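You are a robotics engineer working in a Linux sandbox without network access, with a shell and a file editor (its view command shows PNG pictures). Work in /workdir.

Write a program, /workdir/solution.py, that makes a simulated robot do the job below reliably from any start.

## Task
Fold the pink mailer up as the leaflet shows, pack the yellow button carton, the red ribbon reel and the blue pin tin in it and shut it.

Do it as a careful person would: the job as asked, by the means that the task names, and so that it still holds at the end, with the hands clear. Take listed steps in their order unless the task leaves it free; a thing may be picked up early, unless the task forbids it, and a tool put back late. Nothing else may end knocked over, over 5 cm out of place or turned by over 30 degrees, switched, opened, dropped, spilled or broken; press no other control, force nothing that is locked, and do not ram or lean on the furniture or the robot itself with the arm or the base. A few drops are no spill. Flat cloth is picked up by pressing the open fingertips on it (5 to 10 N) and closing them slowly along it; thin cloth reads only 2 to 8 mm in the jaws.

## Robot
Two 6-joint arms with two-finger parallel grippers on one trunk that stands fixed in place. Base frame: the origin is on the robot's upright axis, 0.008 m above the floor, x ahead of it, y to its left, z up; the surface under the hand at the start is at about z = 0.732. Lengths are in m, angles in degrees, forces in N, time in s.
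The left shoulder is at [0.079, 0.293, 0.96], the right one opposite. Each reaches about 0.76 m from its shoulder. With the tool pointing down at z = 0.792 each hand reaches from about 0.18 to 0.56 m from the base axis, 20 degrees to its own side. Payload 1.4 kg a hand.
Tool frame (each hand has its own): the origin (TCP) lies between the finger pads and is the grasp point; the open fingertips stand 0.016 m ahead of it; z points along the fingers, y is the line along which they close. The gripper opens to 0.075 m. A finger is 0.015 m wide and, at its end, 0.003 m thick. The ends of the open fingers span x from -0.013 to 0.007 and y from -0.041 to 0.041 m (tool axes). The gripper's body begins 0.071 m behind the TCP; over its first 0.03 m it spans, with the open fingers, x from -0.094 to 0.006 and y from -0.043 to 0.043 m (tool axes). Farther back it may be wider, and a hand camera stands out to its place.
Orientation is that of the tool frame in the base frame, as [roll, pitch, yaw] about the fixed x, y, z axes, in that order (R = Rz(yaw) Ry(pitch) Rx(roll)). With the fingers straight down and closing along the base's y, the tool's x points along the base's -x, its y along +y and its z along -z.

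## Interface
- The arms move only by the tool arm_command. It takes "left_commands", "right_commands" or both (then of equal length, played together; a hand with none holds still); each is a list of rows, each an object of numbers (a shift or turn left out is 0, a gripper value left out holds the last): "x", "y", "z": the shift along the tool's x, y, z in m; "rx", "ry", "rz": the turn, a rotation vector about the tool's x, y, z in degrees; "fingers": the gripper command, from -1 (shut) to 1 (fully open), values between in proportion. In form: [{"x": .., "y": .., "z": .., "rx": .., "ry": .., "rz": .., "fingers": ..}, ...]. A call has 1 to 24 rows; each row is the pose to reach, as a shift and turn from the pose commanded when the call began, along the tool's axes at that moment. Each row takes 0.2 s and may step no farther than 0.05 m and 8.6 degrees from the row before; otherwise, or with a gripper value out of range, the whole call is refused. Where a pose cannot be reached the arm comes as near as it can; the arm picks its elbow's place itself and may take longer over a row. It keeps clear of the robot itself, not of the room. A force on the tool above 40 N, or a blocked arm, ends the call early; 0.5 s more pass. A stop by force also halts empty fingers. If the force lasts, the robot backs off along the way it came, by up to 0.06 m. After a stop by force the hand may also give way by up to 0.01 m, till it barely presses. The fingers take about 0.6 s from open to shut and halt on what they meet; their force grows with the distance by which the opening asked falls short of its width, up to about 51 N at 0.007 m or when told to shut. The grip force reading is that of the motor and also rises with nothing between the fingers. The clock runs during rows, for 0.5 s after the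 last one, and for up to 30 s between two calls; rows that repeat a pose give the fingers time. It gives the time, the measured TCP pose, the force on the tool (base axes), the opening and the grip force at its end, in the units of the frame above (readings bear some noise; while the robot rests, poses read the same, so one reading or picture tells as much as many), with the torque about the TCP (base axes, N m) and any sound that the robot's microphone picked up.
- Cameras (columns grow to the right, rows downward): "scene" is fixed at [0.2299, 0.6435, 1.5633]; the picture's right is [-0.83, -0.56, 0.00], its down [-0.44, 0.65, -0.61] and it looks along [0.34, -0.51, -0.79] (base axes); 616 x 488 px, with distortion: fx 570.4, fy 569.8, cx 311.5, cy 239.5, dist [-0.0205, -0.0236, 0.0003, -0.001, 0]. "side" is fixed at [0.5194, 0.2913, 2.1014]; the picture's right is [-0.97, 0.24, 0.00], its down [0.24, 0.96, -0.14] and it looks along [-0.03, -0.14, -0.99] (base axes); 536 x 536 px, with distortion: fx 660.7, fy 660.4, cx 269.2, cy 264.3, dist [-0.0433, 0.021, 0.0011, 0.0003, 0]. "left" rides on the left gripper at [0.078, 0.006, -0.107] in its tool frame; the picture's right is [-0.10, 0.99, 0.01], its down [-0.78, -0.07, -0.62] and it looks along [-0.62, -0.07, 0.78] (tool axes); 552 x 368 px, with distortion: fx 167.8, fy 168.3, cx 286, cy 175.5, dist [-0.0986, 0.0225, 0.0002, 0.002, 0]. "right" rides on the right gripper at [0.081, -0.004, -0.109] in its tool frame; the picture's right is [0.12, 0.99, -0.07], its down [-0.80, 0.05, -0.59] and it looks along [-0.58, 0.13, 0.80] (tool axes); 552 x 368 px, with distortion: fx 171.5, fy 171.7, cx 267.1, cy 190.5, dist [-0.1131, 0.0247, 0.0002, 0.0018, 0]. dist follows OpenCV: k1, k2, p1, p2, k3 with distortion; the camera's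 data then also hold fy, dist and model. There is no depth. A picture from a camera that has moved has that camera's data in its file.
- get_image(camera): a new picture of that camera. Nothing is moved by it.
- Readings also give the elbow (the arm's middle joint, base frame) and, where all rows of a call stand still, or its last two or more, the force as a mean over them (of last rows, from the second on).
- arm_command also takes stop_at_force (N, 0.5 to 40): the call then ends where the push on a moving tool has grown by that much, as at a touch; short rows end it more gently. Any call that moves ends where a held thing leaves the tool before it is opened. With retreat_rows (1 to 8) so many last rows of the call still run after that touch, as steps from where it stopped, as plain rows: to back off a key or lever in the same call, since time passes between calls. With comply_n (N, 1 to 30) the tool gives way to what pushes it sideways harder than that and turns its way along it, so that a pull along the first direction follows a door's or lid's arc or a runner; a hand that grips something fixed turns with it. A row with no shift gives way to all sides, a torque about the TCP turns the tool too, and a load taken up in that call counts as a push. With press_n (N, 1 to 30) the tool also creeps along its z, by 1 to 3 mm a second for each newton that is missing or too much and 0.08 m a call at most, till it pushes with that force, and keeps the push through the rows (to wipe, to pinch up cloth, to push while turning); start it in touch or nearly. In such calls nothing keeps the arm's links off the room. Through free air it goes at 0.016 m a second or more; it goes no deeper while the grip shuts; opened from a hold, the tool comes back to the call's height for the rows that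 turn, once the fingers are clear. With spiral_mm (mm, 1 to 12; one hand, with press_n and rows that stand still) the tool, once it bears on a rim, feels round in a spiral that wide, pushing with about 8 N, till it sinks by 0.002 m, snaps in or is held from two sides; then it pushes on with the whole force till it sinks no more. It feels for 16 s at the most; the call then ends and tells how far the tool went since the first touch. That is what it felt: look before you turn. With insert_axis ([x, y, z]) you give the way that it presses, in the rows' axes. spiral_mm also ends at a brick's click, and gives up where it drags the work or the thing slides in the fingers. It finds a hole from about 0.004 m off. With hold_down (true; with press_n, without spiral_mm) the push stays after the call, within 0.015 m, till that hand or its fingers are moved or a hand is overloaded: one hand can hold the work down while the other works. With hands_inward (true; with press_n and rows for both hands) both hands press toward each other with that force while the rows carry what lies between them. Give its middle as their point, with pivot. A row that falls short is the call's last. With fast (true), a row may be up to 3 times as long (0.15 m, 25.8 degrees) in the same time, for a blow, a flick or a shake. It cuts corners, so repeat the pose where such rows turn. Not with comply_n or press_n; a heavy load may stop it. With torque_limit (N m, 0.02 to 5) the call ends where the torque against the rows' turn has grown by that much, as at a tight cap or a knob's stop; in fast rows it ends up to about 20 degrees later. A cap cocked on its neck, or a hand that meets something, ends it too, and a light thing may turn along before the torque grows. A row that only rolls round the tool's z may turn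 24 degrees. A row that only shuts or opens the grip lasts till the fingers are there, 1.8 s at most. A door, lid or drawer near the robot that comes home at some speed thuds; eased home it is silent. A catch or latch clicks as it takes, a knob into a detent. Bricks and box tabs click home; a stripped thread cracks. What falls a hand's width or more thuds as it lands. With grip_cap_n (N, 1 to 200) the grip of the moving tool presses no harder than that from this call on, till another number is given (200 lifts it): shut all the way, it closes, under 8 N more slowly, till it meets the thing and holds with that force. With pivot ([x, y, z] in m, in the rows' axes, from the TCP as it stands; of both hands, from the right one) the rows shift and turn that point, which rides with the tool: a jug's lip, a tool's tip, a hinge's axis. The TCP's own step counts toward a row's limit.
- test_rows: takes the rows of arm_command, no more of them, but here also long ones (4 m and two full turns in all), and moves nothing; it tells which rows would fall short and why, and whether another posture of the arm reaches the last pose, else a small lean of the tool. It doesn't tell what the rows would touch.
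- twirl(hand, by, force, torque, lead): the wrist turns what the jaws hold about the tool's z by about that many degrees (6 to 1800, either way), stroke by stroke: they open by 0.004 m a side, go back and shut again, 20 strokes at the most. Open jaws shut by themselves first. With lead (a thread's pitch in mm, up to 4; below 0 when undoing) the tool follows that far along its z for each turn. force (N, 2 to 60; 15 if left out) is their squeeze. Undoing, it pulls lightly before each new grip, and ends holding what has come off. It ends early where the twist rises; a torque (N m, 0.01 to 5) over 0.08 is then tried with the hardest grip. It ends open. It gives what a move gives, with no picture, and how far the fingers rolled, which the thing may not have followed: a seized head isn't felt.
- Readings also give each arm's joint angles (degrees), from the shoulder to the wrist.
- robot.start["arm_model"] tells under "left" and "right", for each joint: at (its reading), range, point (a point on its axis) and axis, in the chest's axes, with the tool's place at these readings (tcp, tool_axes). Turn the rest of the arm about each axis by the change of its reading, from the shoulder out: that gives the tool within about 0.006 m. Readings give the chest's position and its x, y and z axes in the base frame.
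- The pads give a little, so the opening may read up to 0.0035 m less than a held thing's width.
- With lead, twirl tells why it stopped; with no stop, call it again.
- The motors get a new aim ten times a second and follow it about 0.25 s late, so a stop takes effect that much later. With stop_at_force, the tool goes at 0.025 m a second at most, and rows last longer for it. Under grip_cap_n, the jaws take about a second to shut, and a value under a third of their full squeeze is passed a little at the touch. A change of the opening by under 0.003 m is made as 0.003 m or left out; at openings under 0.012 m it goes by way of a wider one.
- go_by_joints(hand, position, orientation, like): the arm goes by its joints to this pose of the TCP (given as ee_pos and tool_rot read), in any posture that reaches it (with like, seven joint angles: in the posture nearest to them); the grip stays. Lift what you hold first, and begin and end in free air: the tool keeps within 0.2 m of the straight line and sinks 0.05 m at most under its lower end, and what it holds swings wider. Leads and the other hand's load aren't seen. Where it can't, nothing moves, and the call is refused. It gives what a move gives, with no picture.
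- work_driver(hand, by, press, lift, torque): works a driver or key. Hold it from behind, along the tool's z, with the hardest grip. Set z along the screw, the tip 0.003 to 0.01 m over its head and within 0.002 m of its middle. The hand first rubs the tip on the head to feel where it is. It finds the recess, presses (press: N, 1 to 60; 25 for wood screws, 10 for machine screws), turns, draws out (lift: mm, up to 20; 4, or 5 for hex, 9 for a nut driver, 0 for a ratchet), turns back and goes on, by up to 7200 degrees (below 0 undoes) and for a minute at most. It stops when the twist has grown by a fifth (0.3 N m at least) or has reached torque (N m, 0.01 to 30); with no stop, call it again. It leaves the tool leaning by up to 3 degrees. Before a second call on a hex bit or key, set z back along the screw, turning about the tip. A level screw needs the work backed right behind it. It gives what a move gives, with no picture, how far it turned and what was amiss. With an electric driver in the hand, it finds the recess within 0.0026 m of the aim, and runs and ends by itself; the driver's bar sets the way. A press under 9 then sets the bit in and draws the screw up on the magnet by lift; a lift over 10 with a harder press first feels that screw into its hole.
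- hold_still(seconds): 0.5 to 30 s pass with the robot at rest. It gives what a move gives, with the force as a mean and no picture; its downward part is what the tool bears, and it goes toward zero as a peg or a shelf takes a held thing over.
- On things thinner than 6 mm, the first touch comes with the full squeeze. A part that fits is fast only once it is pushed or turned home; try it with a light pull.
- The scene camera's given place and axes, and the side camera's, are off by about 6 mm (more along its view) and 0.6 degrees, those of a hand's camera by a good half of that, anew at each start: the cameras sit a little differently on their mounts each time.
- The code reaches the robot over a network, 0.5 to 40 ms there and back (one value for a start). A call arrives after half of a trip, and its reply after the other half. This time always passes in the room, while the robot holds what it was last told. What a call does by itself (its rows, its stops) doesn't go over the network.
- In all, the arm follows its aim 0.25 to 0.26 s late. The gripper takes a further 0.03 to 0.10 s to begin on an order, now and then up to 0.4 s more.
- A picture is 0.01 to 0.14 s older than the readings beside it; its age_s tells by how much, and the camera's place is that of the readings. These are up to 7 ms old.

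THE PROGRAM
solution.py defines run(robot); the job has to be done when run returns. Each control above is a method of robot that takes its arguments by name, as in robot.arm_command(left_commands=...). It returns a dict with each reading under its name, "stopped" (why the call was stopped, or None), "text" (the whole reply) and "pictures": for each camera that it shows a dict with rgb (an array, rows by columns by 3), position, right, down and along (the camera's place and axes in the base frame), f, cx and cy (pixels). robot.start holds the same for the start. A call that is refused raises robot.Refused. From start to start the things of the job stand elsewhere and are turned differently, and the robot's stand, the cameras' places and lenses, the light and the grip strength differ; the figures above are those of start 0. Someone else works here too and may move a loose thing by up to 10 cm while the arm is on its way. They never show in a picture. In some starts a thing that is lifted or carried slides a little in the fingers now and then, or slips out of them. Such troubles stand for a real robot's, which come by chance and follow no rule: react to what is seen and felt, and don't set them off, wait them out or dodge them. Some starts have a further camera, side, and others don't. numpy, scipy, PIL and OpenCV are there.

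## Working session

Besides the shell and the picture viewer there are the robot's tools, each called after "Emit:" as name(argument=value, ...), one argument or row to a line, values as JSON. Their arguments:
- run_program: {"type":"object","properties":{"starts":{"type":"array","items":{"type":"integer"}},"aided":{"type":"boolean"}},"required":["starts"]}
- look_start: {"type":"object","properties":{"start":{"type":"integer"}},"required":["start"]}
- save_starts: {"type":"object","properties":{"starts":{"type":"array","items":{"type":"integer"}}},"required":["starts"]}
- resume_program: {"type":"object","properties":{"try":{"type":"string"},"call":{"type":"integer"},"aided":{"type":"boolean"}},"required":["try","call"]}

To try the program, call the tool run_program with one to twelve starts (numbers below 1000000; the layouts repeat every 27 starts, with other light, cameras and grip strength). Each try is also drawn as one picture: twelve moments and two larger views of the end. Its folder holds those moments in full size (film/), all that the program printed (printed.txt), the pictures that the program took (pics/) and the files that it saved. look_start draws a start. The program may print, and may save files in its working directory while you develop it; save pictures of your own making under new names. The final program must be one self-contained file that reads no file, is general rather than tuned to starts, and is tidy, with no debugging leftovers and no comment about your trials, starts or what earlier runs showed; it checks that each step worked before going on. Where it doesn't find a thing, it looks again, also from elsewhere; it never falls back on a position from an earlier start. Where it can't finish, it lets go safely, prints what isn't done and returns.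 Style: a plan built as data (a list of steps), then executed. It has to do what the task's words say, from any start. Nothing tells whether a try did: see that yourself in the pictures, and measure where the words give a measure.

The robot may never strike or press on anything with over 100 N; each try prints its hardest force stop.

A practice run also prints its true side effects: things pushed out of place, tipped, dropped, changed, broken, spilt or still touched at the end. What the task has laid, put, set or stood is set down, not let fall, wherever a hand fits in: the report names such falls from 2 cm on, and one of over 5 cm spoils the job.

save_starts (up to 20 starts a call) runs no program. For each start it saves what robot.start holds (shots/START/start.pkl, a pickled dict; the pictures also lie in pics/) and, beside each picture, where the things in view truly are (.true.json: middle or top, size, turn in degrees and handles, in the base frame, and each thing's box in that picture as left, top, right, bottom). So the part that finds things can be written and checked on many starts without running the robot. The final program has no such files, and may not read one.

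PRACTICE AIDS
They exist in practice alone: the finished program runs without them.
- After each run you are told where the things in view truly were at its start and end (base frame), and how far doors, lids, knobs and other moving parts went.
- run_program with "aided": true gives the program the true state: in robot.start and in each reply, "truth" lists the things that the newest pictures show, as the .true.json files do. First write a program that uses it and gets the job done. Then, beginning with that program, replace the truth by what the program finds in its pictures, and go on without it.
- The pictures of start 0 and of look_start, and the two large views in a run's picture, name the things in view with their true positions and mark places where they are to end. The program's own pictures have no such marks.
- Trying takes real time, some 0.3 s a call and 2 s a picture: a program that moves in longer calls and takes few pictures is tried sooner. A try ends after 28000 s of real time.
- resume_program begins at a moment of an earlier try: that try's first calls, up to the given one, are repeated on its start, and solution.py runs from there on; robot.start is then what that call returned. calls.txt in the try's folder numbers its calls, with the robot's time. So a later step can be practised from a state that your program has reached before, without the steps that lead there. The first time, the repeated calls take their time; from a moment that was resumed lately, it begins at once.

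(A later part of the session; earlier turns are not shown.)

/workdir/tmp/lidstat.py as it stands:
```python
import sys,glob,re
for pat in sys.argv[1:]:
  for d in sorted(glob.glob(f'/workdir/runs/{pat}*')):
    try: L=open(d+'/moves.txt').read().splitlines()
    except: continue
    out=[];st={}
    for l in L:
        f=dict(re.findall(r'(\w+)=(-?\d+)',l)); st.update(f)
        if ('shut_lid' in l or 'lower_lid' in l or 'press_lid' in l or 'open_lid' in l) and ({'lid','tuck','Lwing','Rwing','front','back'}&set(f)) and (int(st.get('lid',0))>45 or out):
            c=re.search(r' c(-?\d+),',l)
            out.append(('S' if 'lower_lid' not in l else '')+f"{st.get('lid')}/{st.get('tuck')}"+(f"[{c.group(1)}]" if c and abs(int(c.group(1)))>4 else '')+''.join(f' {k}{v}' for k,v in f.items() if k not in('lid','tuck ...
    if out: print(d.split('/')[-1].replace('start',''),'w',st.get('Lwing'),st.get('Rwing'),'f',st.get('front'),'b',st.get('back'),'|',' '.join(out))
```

Emit:
run_program(
  starts=[60,66,57,58,61,62,65,67],
  aided=true,
)

```text
start 60: the program ran to its end; ended at 1322 s after 1739 calls; force stops 0; side effects: none; picture: runs/132_start60/film.png
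truly, at the start (base frame, m): pink mailer middle [0.451, 0.136, 0.732], turned -72.0 degrees; yellow button carton middle [0.699, -0.178, 0.748], turned 75.0 degrees; pink mailer inside top [0.454, 0.137, 0.734], turned -72.0 degrees; red ribbon reel middle [0.535, -0.164, 0.748], turned 7.0 degrees; blue pin tin middle [0.607, -0.197, 0.747], turned -150.0 degrees; pink mailer front wall middle [0.365, 0.109, 0.732], turned to -0.0 degrees (shut 90.0, open 0.0); pink mailer left front ear middle [0.331, 0.22, 0.732], turned to -0.0 degrees (shut 90.0, open 0.0); pink mailer left outer wall middle [0.413, 0.255, 0.732], turned to -0.0 degrees (shut 90.0, open 0.0); pink mailer left wall top middle [0.403, 0.288, 0.732], turned to 0.0 degrees (shut 90.0, open 0.0); pink mailer left inner wall middle [0.392, 0.321, 0.732], turned to 0.0 degrees (shut 90.0, open 0.0); pink mailer right front ear middle [0.401, -0.002, 0.732], turned to -0.0 degrees (shut 90.0, open 0.0); pink mailer back wall middle [0.537, 0.163, 0.732], turned to -0.0 degrees (shut 90.0, open 0.0); pink mailer left back ear middle [0.501, 0.273, 0.732], turned to 0.0 degrees (shut 90.0, open 0.0); pink mailer right outer wall middle [0.488, 0.017, 0.732], turned to -0.0 degrees (shut 90.0, open 0.0); pink mailer right wall top middle [0.499, -0.017, 0.732], turned to 0.0 degrees (shut 90.0, open 0.0); pink mailer right back ear middle [0.571, 0.052, 0.732], turned to 0.0 degrees (shut 90.0, open 0.0)
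truly, at the end (base frame, m): pink mailer right wall top middle [0.428, -0.019, 0.795], turned to 92.7 degrees (shut 90.0, open 0.0); pink mailer left wall top middle [0.424, 0.162, 0.795], turned to 93.1 degrees (shut 90.0, open 0.0); pink mailer right outer wall middle [0.428, -0.022, 0.764], turned to 89.6 degrees (shut 90.0, open 0.0); pink mailer left outer wall middle [0.424, 0.165, 0.764], turned to 89.6 degrees (shut 90.0, open 0.0); pink mailer right lid wing middle [0.429, -0.011, 0.77], turned to 89.0 degrees (shut 90.0, open 0.0); pink mailer right inner wall middle [0.428, -0.015, 0.764], turned to 86.7 degrees (shut 90.0, open 0.0); pink mailer left lid wing middle [0.425, 0.154, 0.77], turned to 89.0 degrees (shut 90.0, open 0.0); pink mailer left inner wall middle [0.424, 0.158, 0.764], turned to 86.3 degrees (shut 90.0, open 0.0); pink mailer lid middle [0.427, 0.072, 0.793], turned to 91.5 degrees (shut 90.0, open 0.0); notions board middle [0.611, -0.175, 0.735], turned -84.0 degrees; pink mailer tuck flap middle [0.37, 0.07, 0.763], turned to 88.1 degrees (shut 90.0, open 0.0); pink mailer back wall middle [0.485, 0.073, 0.764], turned to 90.8 degrees (shut 90.0, open 0.0); pink mailer front wall middle [0.367, 0.07, 0.764], turned to 89.4 degrees (shut 90.0, open 0.0); small yellow t-shirt middle [0.503, 0.625, 0.765], its own corners (two of the hem, then the upper outer ends) [[0.473, 0.611, 0.743], [0.499, 0.607, 0.736], [0.568, 0.543, 0.736], [0.469, 0.723, 0.736]], the middle of its top edge [0.546, 0.645, 0.736], 21% lying open; washing tub middle [0.503, 0.627, 0.772], turned -86.0 degrees; open mailing box middle [0.798, 0.521, 0.793], turned 146.0 degrees
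truly, parts that move: pink mailer front wall turns from 90 (shut) to 0 (open) degrees: -0 at the start, -0 to 141.8 on the way, 89.4 at the end; pink mailer left front ear turns from 90 (shut) to 0 (open) degrees: -0 at the start, -14.5 to 149.8 on the way, 89.5 at the end; pink mailer left outer wall turns from 90 (shut) to 0 (open) degrees: -0 at the start, -0 to 90.4 on the way, 89.6 at the end; pink mailer left wall top turns from 90 (shut) to 0 (open) degrees: 0 at the start, 0 to 98.4 on the way, 93.1 at the end; pink mailer left inner wall turns from 90 (shut) to 0 (open) degrees: 0 at the start, 0 to 110.1 on the way, 86.3 at the end; pink mailer right front ear turns from 90 (shut) to 0 (open) degrees: -0 at the start, -14.5 to 153.4 on the way, 89.5 at the end; pink mailer back wall turns from 90 (shut) to 0 (open) degrees: -0 at the start, -0 to 144.1 on the way, 90.8 at the end; pink mailer left back ear turns from 90 (shut) to 0 (open) degrees: 0 at the start, -18.3 to 145.6 on the way, 89.5 at the end
slide the blank within reach: the blank did not slide all the way
pack the yellow button carton: the yellow button carton had to be moved first
pack the yellow button carton: the yellow button carton had to be moved first
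pack the yellow button carton: the yellow button carton had to be moved first
pack the yellow button carton: the yellow button carton had to be moved first
pack the red ribbon reel: the red ribbon reel is not where it belongs
pack the red ribbon reel: the fingers do not get down beside the red ribbon reel
pack the red ribbon reel: the fingers do not get down beside the red ribbon reel
see that the yellow button carton still lies right: the yellow button carton had to be moved first

start 66: the program ran to its end; ended at 1134 s after 1400 calls; force stops 0; side effects: none; picture: runs/132_start66/film.png
truly, at the start (base frame, m): pink mailer middle [0.373, 0.041, 0.742], turned -74.0 degrees; yellow button carton middle [0.544, -0.279, 0.758], turned -152.0 degrees; pink mailer inside top [0.377, 0.042, 0.743], turned -74.0 degrees; red ribbon reel middle [0.389, -0.329, 0.758], turned 16.0 degrees; blue pin tin middle [0.469, -0.297, 0.758], turned -104.0 degrees; pink mailer front wall middle [0.286, 0.017, 0.742], turned to 0.0 degrees (shut 90.0, open 0.0); notions board middle [0.481, -0.302, 0.745], turned -79.0 degrees; pink mailer right inner wall middle [0.426, -0.146, 0.742], turned to 0.0 degrees (shut 90.0, open 0.0); pink mailer right front ear middle [0.319, -0.095, 0.742], turned to -0.0 degrees (shut 90.0, open 0.0); pink mailer right wall top middle [0.417, -0.113, 0.742], turned to 0.0 degrees (shut 90.0, open 0.0); pink mailer left front ear middle [0.256, 0.129, 0.742], turned to -0.0 degrees (shut 90.0, open 0.0); pink mailer right outer wall middle [0.407, -0.079, 0.742], turned to -0.0 degrees (shut 90.0, open 0.0); pink mailer left outer wall middle [0.339, 0.162, 0.742], turned to -0.0 degrees (shut 90.0, open 0.0); pink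 mailer back wall middle [0.46, 0.066, 0.742], turned to -0.0 degrees (shut 90.0, open 0.0); pink mailer left wall top middle [0.33, 0.195, 0.742], turned to 0.0 degrees (shut 90.0, open 0.0); pink mailer right back ear middle [0.491, -0.046, 0.742], turned to 0.0 degrees (shut 90.0, open 0.0)
truly, at the end (base frame, m): pink mailer left wall top middle [0.408, 0.111, 0.805], turned to 92.8 degrees (shut 90.0, open 0.0); pink mailer right wall top middle [0.395, -0.069, 0.805], turned to 93.5 degrees (shut 90.0, open 0.0); pink mailer left outer wall middle [0.408, 0.114, 0.774], turned to 89.6 degrees (shut 90.0, open 0.0); pink mailer left lid wing middle [0.408, 0.103, 0.779], turned to 89.0 degrees (shut 90.0, open 0.0); pink mailer left inner wall middle [0.407, 0.107, 0.774], turned to 86.5 degrees (shut 90.0, open 0.0); pink mailer right outer wall middle [0.395, -0.072, 0.774], turned to 89.6 degrees (shut 90.0, open 0.0); pink mailer right lid wing middle [0.397, -0.06, 0.779], turned to 91.9 degrees (shut 90.0, open 0.0); pink mailer right inner wall middle [0.396, -0.065, 0.774], turned to 85.9 degrees (shut 90.0, open 0.0); pink mailer lid middle [0.402, 0.021, 0.803], turned to 91.5 degrees (shut 90.0, open 0.0); notions board middle [0.481, -0.302, 0.745], turned -79.0 degrees; pink mailer tuck flap middle [0.345, 0.025, 0.772], turned to 88.1 degrees (shut 90.0, open 0.0); pink mailer front wall middle [0.342, 0.025, 0.773], turned to 89.4 degrees (shut 90.0, open 0.0); pink mailer back wall middle [0.46, 0.017, 0.774], turned to 90.8 degrees (shut 90.0, open 0.0); small yellow t-shirt middle [0.478, 0.52, 0.775], its own corners (two of the hem, then the upper outer ends) [[0.445, 0.511, 0.753], [0.47, 0.503, 0.746], [0.529, 0.429, 0.745], [0.46, 0.622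, 0.746]], the middle of its top edge [0.523, 0.533, 0.746], 21% lying open; washing tub middle [0.477, 0.522, 0.781], turned -95.0 degrees; open mailing box middle [0.789, 0.374, 0.802], turned 15.0 degrees
truly, parts that move: pink mailer front wall turns from 90 (shut) to 0 (open) degrees: 0 at the start, 0 to 142.8 on the way, 89.4 at the end; pink mailer right inner wall turns from 90 (shut) to 0 (open) degrees: 0 at the start, 0 to 109.1 on the way, 85.9 at the end; pink mailer right front ear turns from 90 (shut) to 0 (open) degrees: -0 at the start, -17.8 to 151.6 on the way, 89.5 at the end; pink mailer right wall top turns from 90 (shut) to 0 (open) degrees: 0 at the start, 0 to 98.2 on the way, 93.5 at the end; pink mailer left front ear turns from 90 (shut) to 0 (open) degrees: -0 at the start, -17.8 to 149.2 on the way, 89.5 at the end; pink mailer right outer wall turns from 90 (shut) to 0 (open) degrees: -0 at the start, -0 to 90.5 on the way, 89.6 at the end; pink mailer left outer wall turns from 90 (shut) to 0 (open) degrees: -0 at the start, -0 to 90.4 on the way, 89.6 at the end; pink mailer back wall turns from 90 (shut) to 0 (open) degrees: -0 at the start, -0.2 to 144 on the way, 90.8 at the end
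lift the front wall off the table: the front crease stands at 7 degrees
shut the lid: the lid gapes
shut the lid: the lid gapes
shut the lid: the lid gapes
shut the lid: the lid gapes
shut the lid: the lid gapes

start 57: the program ran to its end; ended at 1026 s after 1336 calls; force stops 1, the hardest at 40 N; side effects: mailer was pushed out of place; picture: runs/132_start57/film.png
truly, at the start (base frame, m): pink mailer middle [0.313, 0.127, 0.736], turned -67.0 degrees; yellow button carton middle [0.428, -0.195, 0.751], turned 120.0 degrees; pink mailer inside top [0.316, 0.129, 0.737], turned -67.0 degrees; red ribbon reel middle [0.293, -0.126, 0.751], turned -140.0 degrees; blue pin tin middle [0.347, -0.159, 0.751], turned 20.0 degrees; notions board middle [0.359, -0.154, 0.739], turned -115.0 degrees; pink mailer right inner wall middle [0.387, -0.052, 0.736], turned to 0.0 degrees (shut 90.0, open 0.0); pink mailer front wall middle [0.229, 0.092, 0.736], turned to 0.0 degrees (shut 90.0, open 0.0); pink mailer back wall middle [0.396, 0.162, 0.736], turned to -0.0 degrees (shut 90.0, open 0.0); pink mailer left outer wall middle [0.265, 0.243, 0.736], turned to -0.0 degrees (shut 90.0, open 0.0); pink mailer right wall top middle [0.374, -0.02, 0.736], turned to 0.0 degrees (shut 90.0, open 0.0); pink mailer left front ear middle [0.186, 0.2, 0.736], turned to -0.0 degrees (shut 90.0, open 0.0); pink mailer left back ear middle [0.35, 0.269, 0.736], turned to 0.0 degrees (shut 90.0, open 0.0); pink mailer right front ear middle [0.275, -0.014, 0.736], turned to -0.0 degrees (shut 90.0, open 0.0); pink mailer left wall top middle [0.251, 0.275, 0.736], turned to 0.0 degrees (shut 90.0, open 0.0); pink mailer right outer wall middle [0.361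, 0.012, 0.736], turned to -0.0 degrees (shut 90.0, open 0.0)
truly, at the end (base frame, m): pink mailer right wall top middle [0.338, -0.027, 0.799], turned to 92.8 degrees (shut 90.0, open 0.0); notions board middle [0.359, -0.155, 0.739], turned -115.0 degrees; pink mailer left wall top middle [0.344, 0.154, 0.799], turned to 92.3 degrees (shut 90.0, open 0.0); pink mailer right outer wall middle [0.337, -0.03, 0.768], turned to 89.6 degrees (shut 90.0, open 0.0); pink mailer right lid wing middle [0.339, -0.018, 0.773], turned to 90.5 degrees (shut 90.0, open 0.0); pink mailer right inner wall middle [0.338, -0.023, 0.768], turned to 86.5 degrees (shut 90.0, open 0.0); pink mailer left outer wall middle [0.344, 0.157, 0.768], turned to 89.6 degrees (shut 90.0, open 0.0); pink mailer left lid wing middle [0.345, 0.146, 0.773], turned to 89.0 degrees (shut 90.0, open 0.0); pink mailer left inner wall middle [0.344, 0.15, 0.768], turned to 87.1 degrees (shut 90.0, open 0.0); pink mailer lid middle [0.342, 0.064, 0.797], turned to 91.5 degrees (shut 90.0, open 0.0); pink mailer back wall middle [0.399, 0.061, 0.768], turned to 90.8 degrees (shut 90.0, open 0.0); pink mailer tuck flap middle [0.285, 0.066, 0.766], turned to 88.1 degrees (shut 90.0, open 0.0); pink mailer front wall middle [0.282, 0.066, 0.767], turned to 89.4 degrees (shut 90.0, open 0.0); open mailing box middle [0.628, 0.364, 0.796], turned 10.0 degrees; small yellow t-shirt middle [0.428, 0.636, 0.769], its own corners (two of the hem, then the upper outer ends) [[0.396, 0.627, 0.747], [0.421, 0.618, 0.74], [0.481, 0.546, 0.74], [0.408, 0.737, 0.74]], the middle of its top edge [0.473, 0.65, 0.74], 21% lying open; washing tub middle [0.428, 0.637, 0.779], turned -94.0 degrees
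truly, parts that move: pink mailer right inner wall turns from 90 (shut) to 0 (open) degrees: 0 at the start, 0 to 107.7 on the way, 86.5 at the end; pink mailer front wall turns from 90 (shut) to 0 (open) degrees: 0 at the start, 0 to 138.9 on the way, 89.4 at the end; pink mailer back wall turns from 90 (shut) to 0 (open) degrees: -0 at the start, -0 to 144.7 on the way, 90.8 at the end; pink mailer left outer wall turns from 90 (shut) to 0 (open) degrees: -0 at the start, -0 to 90.4 on the way, 89.6 at the end; pink mailer right wall top turns from 90 (shut) to 0 (open) degrees: 0 at the start, 0 to 98 on the way, 92.8 at the end; pink mailer left front ear turns from 90 (shut) to 0 (open) degrees: -0 at the start, -8.4 to 149.5 on the way, 89.5 at the end; pink mailer left back ear turns from 90 (shut) to 0 (open) degrees: 0 at the start, -19.9 to 144.9 on the way, 89.5 at the end; pink mailer right front ear turns from 90 (shut) to 0 (open) degrees: -0 at the start, -8.4 to 149.2 on the way, 89.5 at the end
slide the blank within reach: the blank did not slide all the way
fold the left back ear in: stopped in row 9 (left hand): the force on the tool passed its limit at 40 N (the readings are from after the stop); the commanded pose is now the measured one

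start 58: the program ran to its end; ended at 1001 s after 1304 calls; force stops 0; side effects: none; picture: runs/132_start58/film.png
truly, at the start (base frame, m): pink mailer middle [0.41, 0.11, 0.742], turned -96.0 degrees; yellow button carton middle [0.528, -0.243, 0.758], turned 69.0 degrees; pink mailer inside top [0.414, 0.11, 0.744], turned -96.0 degrees; red ribbon reel middle [0.454, -0.218, 0.759], turned 146.0 degrees; blue pin tin middle [0.363, -0.253, 0.759], turned -154.0 degrees; pink mailer front wall middle [0.32, 0.12, 0.742], turned to -0.0 degrees (shut 90.0, open 0.0); pink mailer right front ear middle [0.309, 0.004, 0.742], turned to -0.0 degrees (shut 90.0, open 0.0); pink mailer right outer wall middle [0.397, -0.014, 0.742], turned to -0.0 degrees (shut 90.0, open 0.0); pink mailer left front ear middle [0.333, 0.235, 0.742], turned to -0.0 degrees (shut 90.0, open 0.0); pink mailer right wall top middle [0.393, -0.049, 0.742], turned to 0.0 degrees (shut 90.0, open 0.0); pink mailer left outer wall middle [0.423, 0.235, 0.742], turned to -0.0 degrees (shut 90.0, open 0.0); notions board middle [0.472, -0.235, 0.745], turned -87.0 degrees; pink mailer back wall middle [0.5, 0.101, 0.742], turned to -0.0 degrees (shut 90.0, open 0.0); pink mailer right inner wall middle [0.39, -0.083, 0.742], turned to 0.0 degrees (shut 90.0, open 0.0); pink mailer right back ear middle [0.487, -0.015, 0.742], turned to 0.0 degrees (shut 90.0, open 0.0); pink mailer left wall top middle [0.426, 0.269, 0.742], turned to 0.0 degrees (shut 90.0, open 0.0)
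truly, at the end (base frame, m): pink mailer right wall top middle [0.392, -0.081, 0.805], turned to 92.2 degrees (shut 90.0, open 0.0); pink mailer left wall top middle [0.399, 0.1, 0.805], turned to 93.3 degrees (shut 90.0, open 0.0); pink mailer right outer wall middle [0.392, -0.084, 0.774], turned to 89.6 degrees (shut 90.0, open 0.0); pink mailer left outer wall middle [0.399, 0.103, 0.774], turned to 89.6 degrees (shut 90.0, open 0.0); pink mailer right lid wing middle [0.393, -0.073, 0.779], turned to 89.0 degrees (shut 90.0, open 0.0); pink mailer right inner wall middle [0.392, -0.077, 0.774], turned to 87.1 degrees (shut 90.0, open 0.0); pink mailer left lid wing middle [0.4, 0.092, 0.779], turned to 89.0 degrees (shut 90.0, open 0.0); pink mailer left inner wall middle [0.399, 0.096, 0.774], turned to 86.0 degrees (shut 90.0, open 0.0); notions board middle [0.472, -0.235, 0.745], turned -87.0 degrees; pink mailer lid middle [0.396, 0.009, 0.803], turned to 91.5 degrees (shut 90.0, open 0.0); pink mailer tuck flap middle [0.339, 0.012, 0.772], turned to 88.1 degrees (shut 90.0, open 0.0); pink mailer front wall middle [0.336, 0.012, 0.773], turned to 89.4 degrees (shut 90.0, open 0.0); pink mailer back wall middle [0.454, 0.007, 0.774], turned to 90.8 degrees (shut 90.0, open 0.0); small yellow t-shirt middle [0.501, 0.582, 0.775], its own corners (two of the hem, then the upper outer ends) [[0.47, 0.571, 0.753], [0.495, 0.564, 0.746], [0.559, 0.495, 0.746], [0.475, 0.682, 0.746]], the middle of its top edge [0.545, 0.599, 0.746], 21% lying open; washing tub middle [0.501, 0.583, 0.782], turned -90.0 degrees
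truly, parts that move: pink mailer front wall turns from 90 (shut) to 0 (open) degrees: -0 at the start, -0 to 138.9 on the way, 89.4 at the end; pink mailer right front ear turns from 90 (shut) to 0 (open) degrees: -0 at the start, -8.5 to 150.1 on the way, 89.5 at the end; pink mailer right outer wall turns from 90 (shut) to 0 (open) degrees: -0 at the start, -0 to 90.4 on the way, 89.6 at the end; pink mailer left front ear turns from 90 (shut) to 0 (open) degrees: -0 at the start, -8.5 to 148.2 on the way, 89.5 at the end; pink mailer right wall top turns from 90 (shut) to 0 (open) degrees: 0 at the start, 0 to 93.4 on the way, 92.2 at the end; pink mailer left outer wall turns from 90 (shut) to 0 (open) degrees: -0 at the start, -0 to 90.4 on the way, 89.6 at the end; pink mailer back wall turns from 90 (shut) to 0 (open) degrees: -0 at the start, -0 to 141.7 on the way, 90.8 at the end; pink mailer right inner wall turns from 90 (shut) to 0 (open) degrees: 0 at the start, 0 to 110.7 on the way, 87.1 at the end
see that the yellow button carton still lies right: the yellow button carton had to be moved first

start 61: the program ran to its end; ended at 985 s after 1268 calls; force stops 0; side effects: none; picture: runs/132_start61/film.png
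truly, at the start (base frame, m): pink mailer middle [0.348, 0.094, 0.741], turned -79.0 degrees; yellow button carton middle [0.457, -0.227, 0.757], turned 136.0 degrees; pink mailer inside top [0.352, 0.095, 0.742], turned -79.0 degrees; red ribbon reel middle [0.307, -0.225, 0.758], turned 7.0 degrees; blue pin tin middle [0.376, -0.238, 0.756], turned 52.0 degrees; notions board middle [0.373, -0.232, 0.744], turned -87.0 degrees; pink mailer front wall middle [0.259, 0.077, 0.741], turned to 0.0 degrees (shut 90.0, open 0.0); pink mailer right front ear middle [0.283, -0.037, 0.741], turned to -0.0 degrees (shut 90.0, open 0.0); pink mailer right inner wall middle [0.385, -0.096, 0.741], turned to 0.0 degrees (shut 90.0, open 0.0); pink mailer right outer wall middle [0.372, -0.028, 0.741], turned to -0.0 degrees (shut 90.0, open 0.0); pink mailer right wall top middle [0.379, -0.063, 0.741], turned to 0.0 degrees (shut 90.0, open 0.0); pink mailer left front ear middle [0.237, 0.191, 0.741], turned to -0.0 degrees (shut 90.0, open 0.0); pink mailer back wall middle [0.437, 0.112, 0.741], turned to -0.0 degrees (shut 90.0, open 0.0); pink mailer left outer wall middle [0.323, 0.217, 0.741], turned to -0.0 degrees (shut 90.0, open 0.0); pink mailer right back ear middle [0.458, -0.002, 0.741], turned to 0.0 degrees (shut 90.0, open 0.0); pink mailer left wall top middle [0.316, 0.251, 0.741], turned to 0.0 degrees (shut 90.0, open 0.0)
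truly, at the end (base frame, m): pink mailer left wall top middle [0.396, 0.106, 0.804], turned to 93.3 degrees (shut 90.0, open 0.0); pink mailer right wall top middle [0.381, -0.074, 0.804], turned to 92.8 degrees (shut 90.0, open 0.0); notions board middle [0.373, -0.232, 0.744], turned -87.0 degrees; pink mailer left outer wall middle [0.396, 0.109, 0.773], turned to 89.6 degrees (shut 90.0, open 0.0); pink mailer right outer wall middle [0.38, -0.077, 0.773], turned to 89.6 degrees (shut 90.0, open 0.0); pink mailer left lid wing middle [0.396, 0.098, 0.778], turned to 89.0 degrees (shut 90.0, open 0.0); pink mailer left inner wall middle [0.396, 0.102, 0.773], turned to 86.1 degrees (shut 90.0, open 0.0); pink mailer right lid wing middle [0.382, -0.066, 0.778], turned to 89.0 degrees (shut 90.0, open 0.0); pink mailer right inner wall middle [0.381, -0.07, 0.773], turned to 86.6 degrees (shut 90.0, open 0.0); pink mailer lid middle [0.389, 0.016, 0.802], turned to 91.5 degrees (shut 90.0, open 0.0); pink mailer tuck flap middle [0.332, 0.021, 0.771], turned to 88.1 degrees (shut 90.0, open 0.0); pink mailer front wall middle [0.329, 0.021, 0.772], turned to 89.4 degrees (shut 90.0, open 0.0); pink mailer back wall middle [0.447, 0.011, 0.773], turned to 90.8 degrees (shut 90.0, open 0.0); small yellow t-shirt middle [0.447, 0.563, 0.774], its own corners (two of the hem, then the upper outer ends) [[0.414, 0.555, 0.752], [0.439, 0.545, 0.745], [0.496, 0.471, 0.744], [0.43, 0.665, 0.745]], the middle of its top edge [0.492, 0.575, 0.745], 21% lying open; washing tub middle [0.446, 0.564, 0.78], turned -96.0 degrees; open mailing box middle [0.749, 0.356, 0.801], turned -124.0 degrees
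truly, parts that move: pink mailer front wall turns from 90 (shut) to 0 (open) degrees: 0 at the start, 0 to 141 on the way, 89.4 at the end; pink mailer right front ear turns from 90 (shut) to 0 (open) degrees: -0 at the start, -12.8 to 153.4 on the way, 89.5 at the end; pink mailer right inner wall turns from 90 (shut) to 0 (open) degrees: 0 at the start, 0 to 115.2 on the way, 86.6 at the end; pink mailer right outer wall turns from 90 (shut) to 0 (open) degrees: -0 at the start, -0 to 90.5 on the way, 89.6 at the end; pink mailer right wall top turns from 90 (shut) to 0 (open) degrees: 0 at the start, 0 to 98.4 on the way, 92.8 at the end; pink mailer left front ear turns from 90 (shut) to 0 (open) degrees: -0 at the start, -12.8 to 148.6 on the way, 89.5 at the end; pink mailer back wall turns from 90 (shut) to 0 (open) degrees: -0 at the start, -0 to 145.9 on the way, 90.8 at the end; pink mailer left outer wall turns from 90 (shut) to 0 (open) degrees: -0 at the start, -0 to 90.4 on the way, 89.6 at the end

start 62: the program ran to its end; ended at 670 s after 816 calls; force stops 0; side effects: none; picture: runs/132_start62/film.png
truly, at the start (base frame, m): pink mailer middle [0.358, 0.214, 0.735], turned -111.0 degrees; yellow button carton middle [0.476, -0.058, 0.749], turned 56.0 degrees; pink mailer inside top [0.362, 0.213, 0.736], turned -111.0 degrees; red ribbon reel middle [0.314, -0.066, 0.75], turned 148.0 degrees; blue pin tin middle [0.384, -0.084, 0.749], turned 109.0 degrees; pink mailer right front ear middle [0.233, 0.138, 0.735], turned to -0.0 degrees (shut 90.0, open 0.0); pink mailer front wall middle [0.274, 0.247, 0.735], turned to 0.0 degrees (shut 90.0, open 0.0); pink mailer right outer wall middle [0.313, 0.098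, 0.735], turned to -0.0 degrees (shut 90.0, open 0.0); pink mailer right wall top middle [0.3, 0.065, 0.735], turned to 0.0 degrees (shut 90.0, open 0.0); pink mailer right inner wall middle [0.288, 0.033, 0.735], turned to 0.0 degrees (shut 90.0, open 0.0); notions board middle [0.389, -0.067, 0.737], turned -87.0 degrees; pink mailer right back ear middle [0.399, 0.073, 0.735], turned to 0.0 degrees (shut 90.0, open 0.0); pink mailer back wall middle [0.443, 0.181, 0.735], turned to -0.0 degrees (shut 90.0, open 0.0); pink mailer left front ear middle [0.317, 0.355, 0.735], turned to -0.0 degrees (shut 90.0, open 0.0); pink mailer left outer wall middle [0.403, 0.33, 0.735], turned to -0.0 degrees (shut 90.0, open 0.0); pink mailer left wall top middle [0.416, 0.363, 0.735], turned to 0.0 degrees (shut 90.0, open 0.0)
truly, at the end (base frame, m): pink mailer middle [0.392, 0.207, 0.735], turned -78.0 degrees; yellow button carton middle [0.476, -0.058, 0.749], turned 56.0 degrees; pink mailer inside top [0.396, 0.208, 0.736], turned -78.0 degrees; red ribbon reel middle [0.314, -0.066, 0.75], turned 148.0 degrees; blue pin tin middle [0.384, -0.084, 0.749], turned 109.0 degrees; pink mailer left lid wing middle [0.463, 0.331, 0.85], turned to 1.4 degrees (shut 90.0, open 0.0); pink mailer right inner wall middle [0.434, 0.017, 0.735], turned to 0.4 degrees (shut 90.0, open 0.0); pink mailer right lid wing middle [0.509, 0.125, 0.85], turned to 0.2 degrees (shut 90.0, open 0.0); pink mailer left inner wall middle [0.35, 0.397, 0.735], turned to -0.0 degrees (shut 90.0, open 0.0); pink mailer right wall top middle [0.426, 0.051, 0.735], turned to 0.8 degrees (shut 90.0, open 0.0); pink mailer left wall top middle [0.357, 0.363, 0.735], turned to 0.2 degrees (shut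 90.0, open 0.0); pink mailer right front ear middle [0.362, 0.106, 0.774], turned to 84.6 degrees (shut 90.0, open 0.0); pink mailer left back ear middle [0.415, 0.306, 0.772], turned to 84.9 degrees (shut 90.0, open 0.0); pink mailer left front ear middle [0.322, 0.288, 0.774], turned to 80.1 degrees (shut 90.0, open 0.0); pink mailer right back ear middle [0.455, 0.126, 0.772], turned to 83.5 degrees (shut 90.0, open 0.0); pink mailer right outer wall middle [0.419, 0.085, 0.735], turned to 0.0 degrees (shut 90.0, open 0.0)
truly, parts that move: pink mailer right front ear turns from 90 (shut) to 0 (open) degrees: -0 at the start, -8.2 to 145.6 on the way, 84.6 at the end; pink mailer front wall turns from 90 (shut) to 0 (open) degrees: 0 at the start, 0 to 138.8 on the way, 61.4 at the end; pink mailer right outer wall turns from 90 (shut) to 0 (open) degrees: -0 at the start, -0 to 2.2 on the way, 0 at the end; pink mailer right wall top turns from 90 (shut) to 0 (open) degrees: 0 at the start, 0 to 0.9 on the way, 0.8 at the end; pink mailer right inner wall turns from 90 (shut) to 0 (open) degrees: 0 at the start, 0 to 0.5 on the way, 0.4 at the end; pink mailer right back ear turns from 90 (shut) to 0 (open) degrees: 0 at the start, -12.8 to 142.4 on the way, 83.5 at the end; pink mailer back wall turns from 90 (shut) to 0 (open) degrees: -0 at the start, -0 to 142.1 on the way, 71.6 at the end; pink mailer left front ear turns from 90 (shut) to 0 (open) degrees: -0 at the start, -8.2 to 142.5 on the way, 80.1 at the end
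slide the blank within reach: the blank did not slide all the way
fold the back wall up: the left hand cannot reach that far
fold the back wall up: the left hand cannot reach that far
fold the back wall up: the left hand cannot reach that far
make room for the right wall: the front wall is not between the fingers
make room for the right wall: the front wall is not between the fingers
make room for the right wall: the front wall is not between the fingers
make room for the right wall: the front wall is not between the fingers

start 65: the program ran to its end; ended at 934 s after 1272 calls; force stops 0; side effects: none; picture: runs/132_start65/film.png
truly, at the start (base frame, m): pink mailer middle [0.331, 0.151, 0.733], turned -91.0 degrees; yellow button carton middle [0.486, -0.178, 0.748], turned -176.0 degrees; pink mailer inside top [0.335, 0.151, 0.735], turned -91.0 degrees; red ribbon reel middle [0.299, -0.206, 0.749], turned 64.0 degrees; blue pin tin middle [0.389, -0.201, 0.748], turned -76.0 degrees; pink mailer back wall middle [0.421, 0.151, 0.733], turned to -0.0 degrees (shut 90.0, open 0.0); pink mailer front wall middle [0.24, 0.152, 0.733], turned to 0.0 degrees (shut 90.0, open 0.0); pink mailer right outer wall middle [0.329, 0.026, 0.733], turned to -0.0 degrees (shut 90.0, open 0.0); pink mailer right back ear middle [0.419, 0.034, 0.733], turned to 0.0 degrees (shut 90.0, open 0.0); pink mailer left outer wall middle [0.332, 0.276, 0.733], turned to -0.0 degrees (shut 90.0, open 0.0); pink mailer left back ear middle [0.421, 0.267, 0.733], turned to 0.0 degrees (shut 90.0, open 0.0); pink mailer lid middle [0.51, 0.15, 0.733], turned to -0.0 degrees (shut 90.0, open 0.0); pink mailer right wall top middle [0.329, -0.008, 0.733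], turned to 0.0 degrees (shut 90.0, open 0.0); pink mailer left wall top middle [0.332, 0.311, 0.733], turned to 0.0 degrees (shut 90.0, open 0.0); pink mailer right front ear middle [0.24, 0.036, 0.733], turned to -0.0 degrees (shut 90.0, open 0.0); pink mailer left front ear middle [0.243, 0.268, 0.733], turned to -0.0 degrees (shut 90.0, open 0.0)
truly, at the end (base frame, m): pink mailer right wall top middle [0.35, -0.066, 0.796], turned to 91.8 degrees (shut 90.0, open 0.0); notions board middle [0.39, -0.192, 0.736], turned -91.0 degrees; pink mailer left wall top middle [0.362, 0.114, 0.796], turned to 92.7 degrees (shut 90.0, open 0.0); pink mailer right outer wall middle [0.35, -0.069, 0.765], turned to 89.6 degrees (shut 90.0, open 0.0); pink mailer right lid wing middle [0.352, -0.058, 0.77], turned to 89.0 degrees (shut 90.0, open 0.0); pink mailer right inner wall middle [0.351, -0.062, 0.765], turned to 87.5 degrees (shut 90.0, open 0.0); pink mailer left outer wall middle [0.362, 0.117, 0.765], turned to 89.6 degrees (shut 90.0, open 0.0); pink mailer left lid wing middle [0.362, 0.106, 0.77], turned to 89.0 degrees (shut 90.0, open 0.0); pink mailer left inner wall middle [0.362, 0.11, 0.765], turned to 86.6 degrees (shut 90.0, open 0.0); pink mailer lid middle [0.357, 0.024, 0.794], turned to 91.5 degrees (shut 90.0, open 0.0); pink mailer back wall middle [0.415, 0.02, 0.765], turned to 90.8 degrees (shut 90.0, open 0.0); pink mailer tuck flap middle [0.3, 0.028, 0.763], turned to 88.1 degrees (shut 90.0, open 0.0); pink mailer front wall middle [0.297, 0.028, 0.764], turned to 89.4 degrees (shut 90.0, open 0.0); mailer leaflet middle [0.772, 0.076, 0.864], turned -89.0 degrees; small yellow t-shirt middle [0.419, 0.638, 0.766], its own corners (two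 of the hem, then the upper outer ends) [[0.386, 0.63, 0.744], [0.411, 0.621, 0.737], [0.47, 0.548, 0.737], [0.4, 0.74, 0.737]], the middle of its top edge [0.464, 0.652, 0.737], 21% lying open; washing tub middle [0.418, 0.64, 0.775], turned -95.0 degrees
truly, parts that move: pink mailer back wall turns from 90 (shut) to 0 (open) degrees: -0 at the start, -0 to 144 on the way, 90.8 at the end; pink mailer front wall turns from 90 (shut) to 0 (open) degrees: 0 at the start, 0 to 141.1 on the way, 89.4 at the end; pink mailer right outer wall turns from 90 (shut) to 0 (open) degrees: -0 at the start, -0 to 90.5 on the way, 89.6 at the end; pink mailer right back ear turns from 90 (shut) to 0 (open) degrees: 0 at the start, -17.9 to 144.8 on the way, 89.5 at the end; pink mailer left outer wall turns from 90 (shut) to 0 (open) degrees: -0 at the start, -0 to 90.5 on the way, 89.6 at the end; pink mailer left back ear turns from 90 (shut) to 0 (open) degrees: 0 at the start, -17.9 to 144 on the way, 89.5 at the end; pink mailer lid turns from 90 (shut) to 0 (open) degrees: -0 at the start, -13.3 to 91.5 on the way, 91.5 at the end; pink mailer right wall top turns from 90 (shut) to 0 (open) degrees: 0 at the start, 0 to 98.1 on the way, 91.8 at the end

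start 67: the program ran to its end; ended at 952 s after 1262 calls; force stops 0; side effects: none; picture: runs/132_start67/film.png
truly, at the start (base frame, m): pink mailer middle [0.364, 0.246, 0.732], turned -93.0 degrees; yellow button carton middle [0.498, -0.085, 0.749], turned 118.0 degrees; pink mailer inside top [0.368, 0.246, 0.734], turned -93.0 degrees; red ribbon reel middle [0.328, -0.121, 0.748], turned -120.0 degrees; blue pin tin middle [0.395, -0.131, 0.749], turned 71.0 degrees; pink mailer front wall middle [0.274, 0.251, 0.732], turned to 0.0 degrees (shut 90.0, open 0.0); pink mailer right front ear middle [0.268, 0.135, 0.732], turned to -0.0 degrees (shut 90.0, open 0.0); pink mailer right outer wall middle [0.356, 0.121, 0.732], turned to -0.0 degrees (shut 90.0, open 0.0); pink mailer back wall middle [0.454, 0.241, 0.732], turned to -0.0 degrees (shut 90.0, open 0.0); pink mailer left front ear middle [0.281, 0.367, 0.732], turned to -0.0 degrees (shut 90.0, open 0.0); pink mailer right wall top middle [0.354, 0.086, 0.732], turned to 0.0 degrees (shut 90.0, open 0.0); pink mailer left outer wall middle [0.371, 0.371, 0.732], turned to -0.0 degrees (shut 90.0, open 0.0); pink mailer right back ear middle [0.446, 0.125, 0.732], turned to 0.0 degrees (shut 90.0, open 0.0); pink mailer right inner wall middle [0.352, 0.052, 0.732], turned to 0.0 degrees (shut 90.0, open 0.0); pink mailer left wall top middle [0.373, 0.406, 0.732], turned to 0.0 degrees (shut 90.0, open 0.0); pink mailer left back ear middle [0.459, 0.357, 0.732], turned to 0.0 degrees (shut 90.0, open 0.0)
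truly, at the end (base frame, m): pink mailer right wall top middle [0.384, 0.033, 0.795], turned to 92.7 degrees (shut 90.0, open 0.0); pink mailer left wall top middle [0.375, 0.213, 0.795], turned to 92.6 degrees (shut 90.0, open 0.0); notions board middle [0.409, -0.105, 0.736], turned -78.0 degrees; pink mailer right outer wall middle [0.384, 0.03, 0.764], turned to 89.6 degrees (shut 90.0, open 0.0); pink mailer right lid wing middle [0.384, 0.041, 0.77], turned to 89.9 degrees (shut 90.0, open 0.0); pink mailer right inner wall middle [0.383, 0.037, 0.764], turned to 86.7 degrees (shut 90.0, open 0.0); pink mailer left outer wall middle [0.375, 0.217, 0.764], turned to 89.6 degrees (shut 90.0, open 0.0); pink mailer left lid wing middle [0.376, 0.205, 0.77], turned to 90.1 degrees (shut 90.0, open 0.0); pink mailer left inner wall middle [0.375, 0.209, 0.764], turned to 86.7 degrees (shut 90.0, open 0.0); pink mailer lid middle [0.38, 0.123, 0.793], turned to 91.5 degrees (shut 90.0, open 0.0); pink mailer back wall middle [0.438, 0.126, 0.764], turned to 90.8 degrees (shut 90.0, open 0.0); pink mailer tuck flap middle [0.323, 0.12, 0.763], turned to 88.1 degrees (shut 90.0, open 0.0); pink mailer front wall middle [0.32, 0.12, 0.763], turned to 89.4 degrees (shut 90.0, open 0.0); open mailing box middle [0.652, 0.594, 0.793], turned -161.0 degrees; small yellow t-shirt middle [0.388, 0.7, 0.765], its own corners (two of the hem, then the upper outer ends) [[0.357, 0.687, 0.743], [0.383, 0.682, 0.736], [0.453, 0.619, 0.736], [0.353, 0.798, 0.736]], the middle of its top edge [0.43, 0.721, 0.736], 21% lying open; washing tub middle [0.387, 0.702, 0.775], turned -86.0 degrees
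truly, parts that move: pink mailer front wall turns from 90 (shut) to 0 (open) degrees: 0 at the start, 0 to 141.8 on the way, 89.4 at the end; pink mailer right front ear turns from 90 (shut) to 0 (open) degrees: -0 at the start, -14.4 to 149.1 on the way, 89.5 at the end; pink mailer right outer wall turns from 90 (shut) to 0 (open) degrees: -0 at the start, -0 to 90.4 on the way, 89.6 at the end; pink mailer back wall turns from 90 (shut) to 0 (open) degrees: -0 at the start, -0 to 143 on the way, 90.8 at the end; pink mailer left front ear turns from 90 (shut) to 0 (open) degrees: -0 at the start, -14.4 to 151.3 on the way, 89.5 at the end; pink mailer right wall top turns from 90 (shut) to 0 (open) degrees: 0 at the start, 0 to 93.9 on the way, 92.7 at the end; pink mailer left outer wall turns from 90 (shut) to 0 (open) degrees: -0 at the start, -0 to 90.5 on the way, 89.6 at the end; pink mailer right back ear turns from 90 (shut) to 0 (open) degrees: 0 at the start, -14.7 to 147.2 on the way, 89.5 at the end
```

```bash
cd /workdir && python3 tmp/lidstat.py 132 | cut -c1-170; grep -E "FAIL|GAVE|CRASH" runs/132_*/log.txt | cut -c6-170
```

```text
132_57 w 88 91 f 90 b 89 | 50/130[-13] S91/88[-34]
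132_58 w 88 87 f 89 b 89 | 49/113 60/110 69/110[5] S88/91 S91/88
132_60 w 88 89 f 90 b 89 | 46/119 55/119 61/121 64/118 S88/92[-6] Rwing89 S92/88[-6]
132_61 w 89 87 f 90 b 89 | 48/119 58/115 66/110[6] S86/93 S91/88
132_65 w 88 87 f 89 b 89 | 54/123[-5] 62/120 S85/94[-23] S91/89[-26]
132_66 w 88 92 f 90 b 89 | 46/120 60/117 56/117 63/112 S79/99 S90/90
132_67 w 90 90 f 90 b 90 | 46/120 61/114 65/117 S80/98[-10] S83/98[-10] S91/88[-13]
132_start57/log.txt:#145 115s [1] slide_blank  FAIL the blank did not slide all the way 369,138,14
132_start57/log.txt:#403 313s [8] fold_ear left back FAIL Trouble('stopped in row 9 (left hand): the force on the tool passed its limit at 40 N (the readings are fro
132_start58/log.txt:#1035 791s [22] pack right FAIL the yellow button carton had to be moved first 391,17,-1
132_start60/log.txt:#145 117s [1] slide_blank  FAIL the blank did not slide all the way 469,200,8
132_start60/log.txt:#930 672s [19] pack right FAIL the yellow button carton had to be moved first 428,73,3
132_start60/log.txt:#980 703s [19] pack right FAIL the yellow button carton had to be moved first 428,72,4
132_start60/log.txt:#1030 735s [19] pack right FAIL the yellow button carton had to be moved first 428,72,4
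132_start60/log.txt:#1076 763s [19] pack right FAIL the yellow button carton had to be moved first 428,72,4
132_start60/log.txt:#1176 865s [20] pack right FAIL the red ribbon reel is not where it belongs 440,77,2
132_start60/log.txt:#1200 888s [20] pack right FAIL Trouble('the fingers do not get down beside the red ribbon reel')['pack:204'] 447,78,-0 lid=-6
132_start60/log.txt:#1234 919s [20] pack right FAIL Trouble('the fingers do not get down beside the red ribbon reel')['pack:204'] 463,81,-5
132_start60/log.txt:#1432 1087s [22] pack right FAIL the yellow button carton had to be moved first 452,76,-6
132_start62/log.txt:#145 111s [1] slide_blank  FAIL the blank did not slide all the way 366,215,10
132_start62/log.txt:#389 291s [7] fold_back left FAIL OutOfReach('the left hand cannot reach that far')['fold_back:140', 'go:137', 'track:125'] 379,217,3 front=78 Rb
132_start62/log.txt:#436 349s [7] fold_back left FAIL OutOfReach('the left hand cannot reach that far')['fold_back:140', 'go:137', 'track:125'] 381,218,3 Rbear=-13 b
132_start62/log.txt:#483 407s [7] fold_back left FAIL OutOfReach('the left hand cannot reach that far')['fold_back:140', 'go:137', 'track:125'] 380,219,3 Rbear=-9 ba
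132_start62/log.txt:#722 602s [12] make_room right FAIL Trouble('the front wall is not between the fingers')['hold:29'] 377,219,4 front=55 back=71 Lfear=80
132_start62/log.txt:#748 621s [12] make_room right FAIL Trouble('the front wall is not between the fingers')['hold:29'] 399,208,7
132_start62/log.txt:#774 641s [12] make_room right FAIL Trouble('the front wall is not between the fingers')['hold:29'] 394,207,9
132_start62/log.txt:#800 660s [12] make_room right FAIL Trouble('the front wall is not between the fingers')['hold:29'] 390,207,11
132_start62/log.txt:#816 670s GAVE UP
132_start66/log.txt:#171 124s [2] lift_front left FAIL the front crease stands at 7 degrees 385,57,9 front=7
132_start66/log.txt:#1290 968s [27] shut_lid right FAIL the lid gapes 389,11,-3 lid=79 tuck=98
132_start66/log.txt:#1312 1002s [27] shut_lid right FAIL the lid gapes 391,13,-3
132_start66/log.txt:#1334 1035s [27] shut_lid right FAIL the lid gapes 392,16,-3
132_start66/log.txt:#1356 1068s [27] shut_lid right FAIL the lid gapes 395,19,-4
132_start66/log.txt:#1378 1101s [27] shut_lid right FAIL the lid gapes 398,23,-4
```

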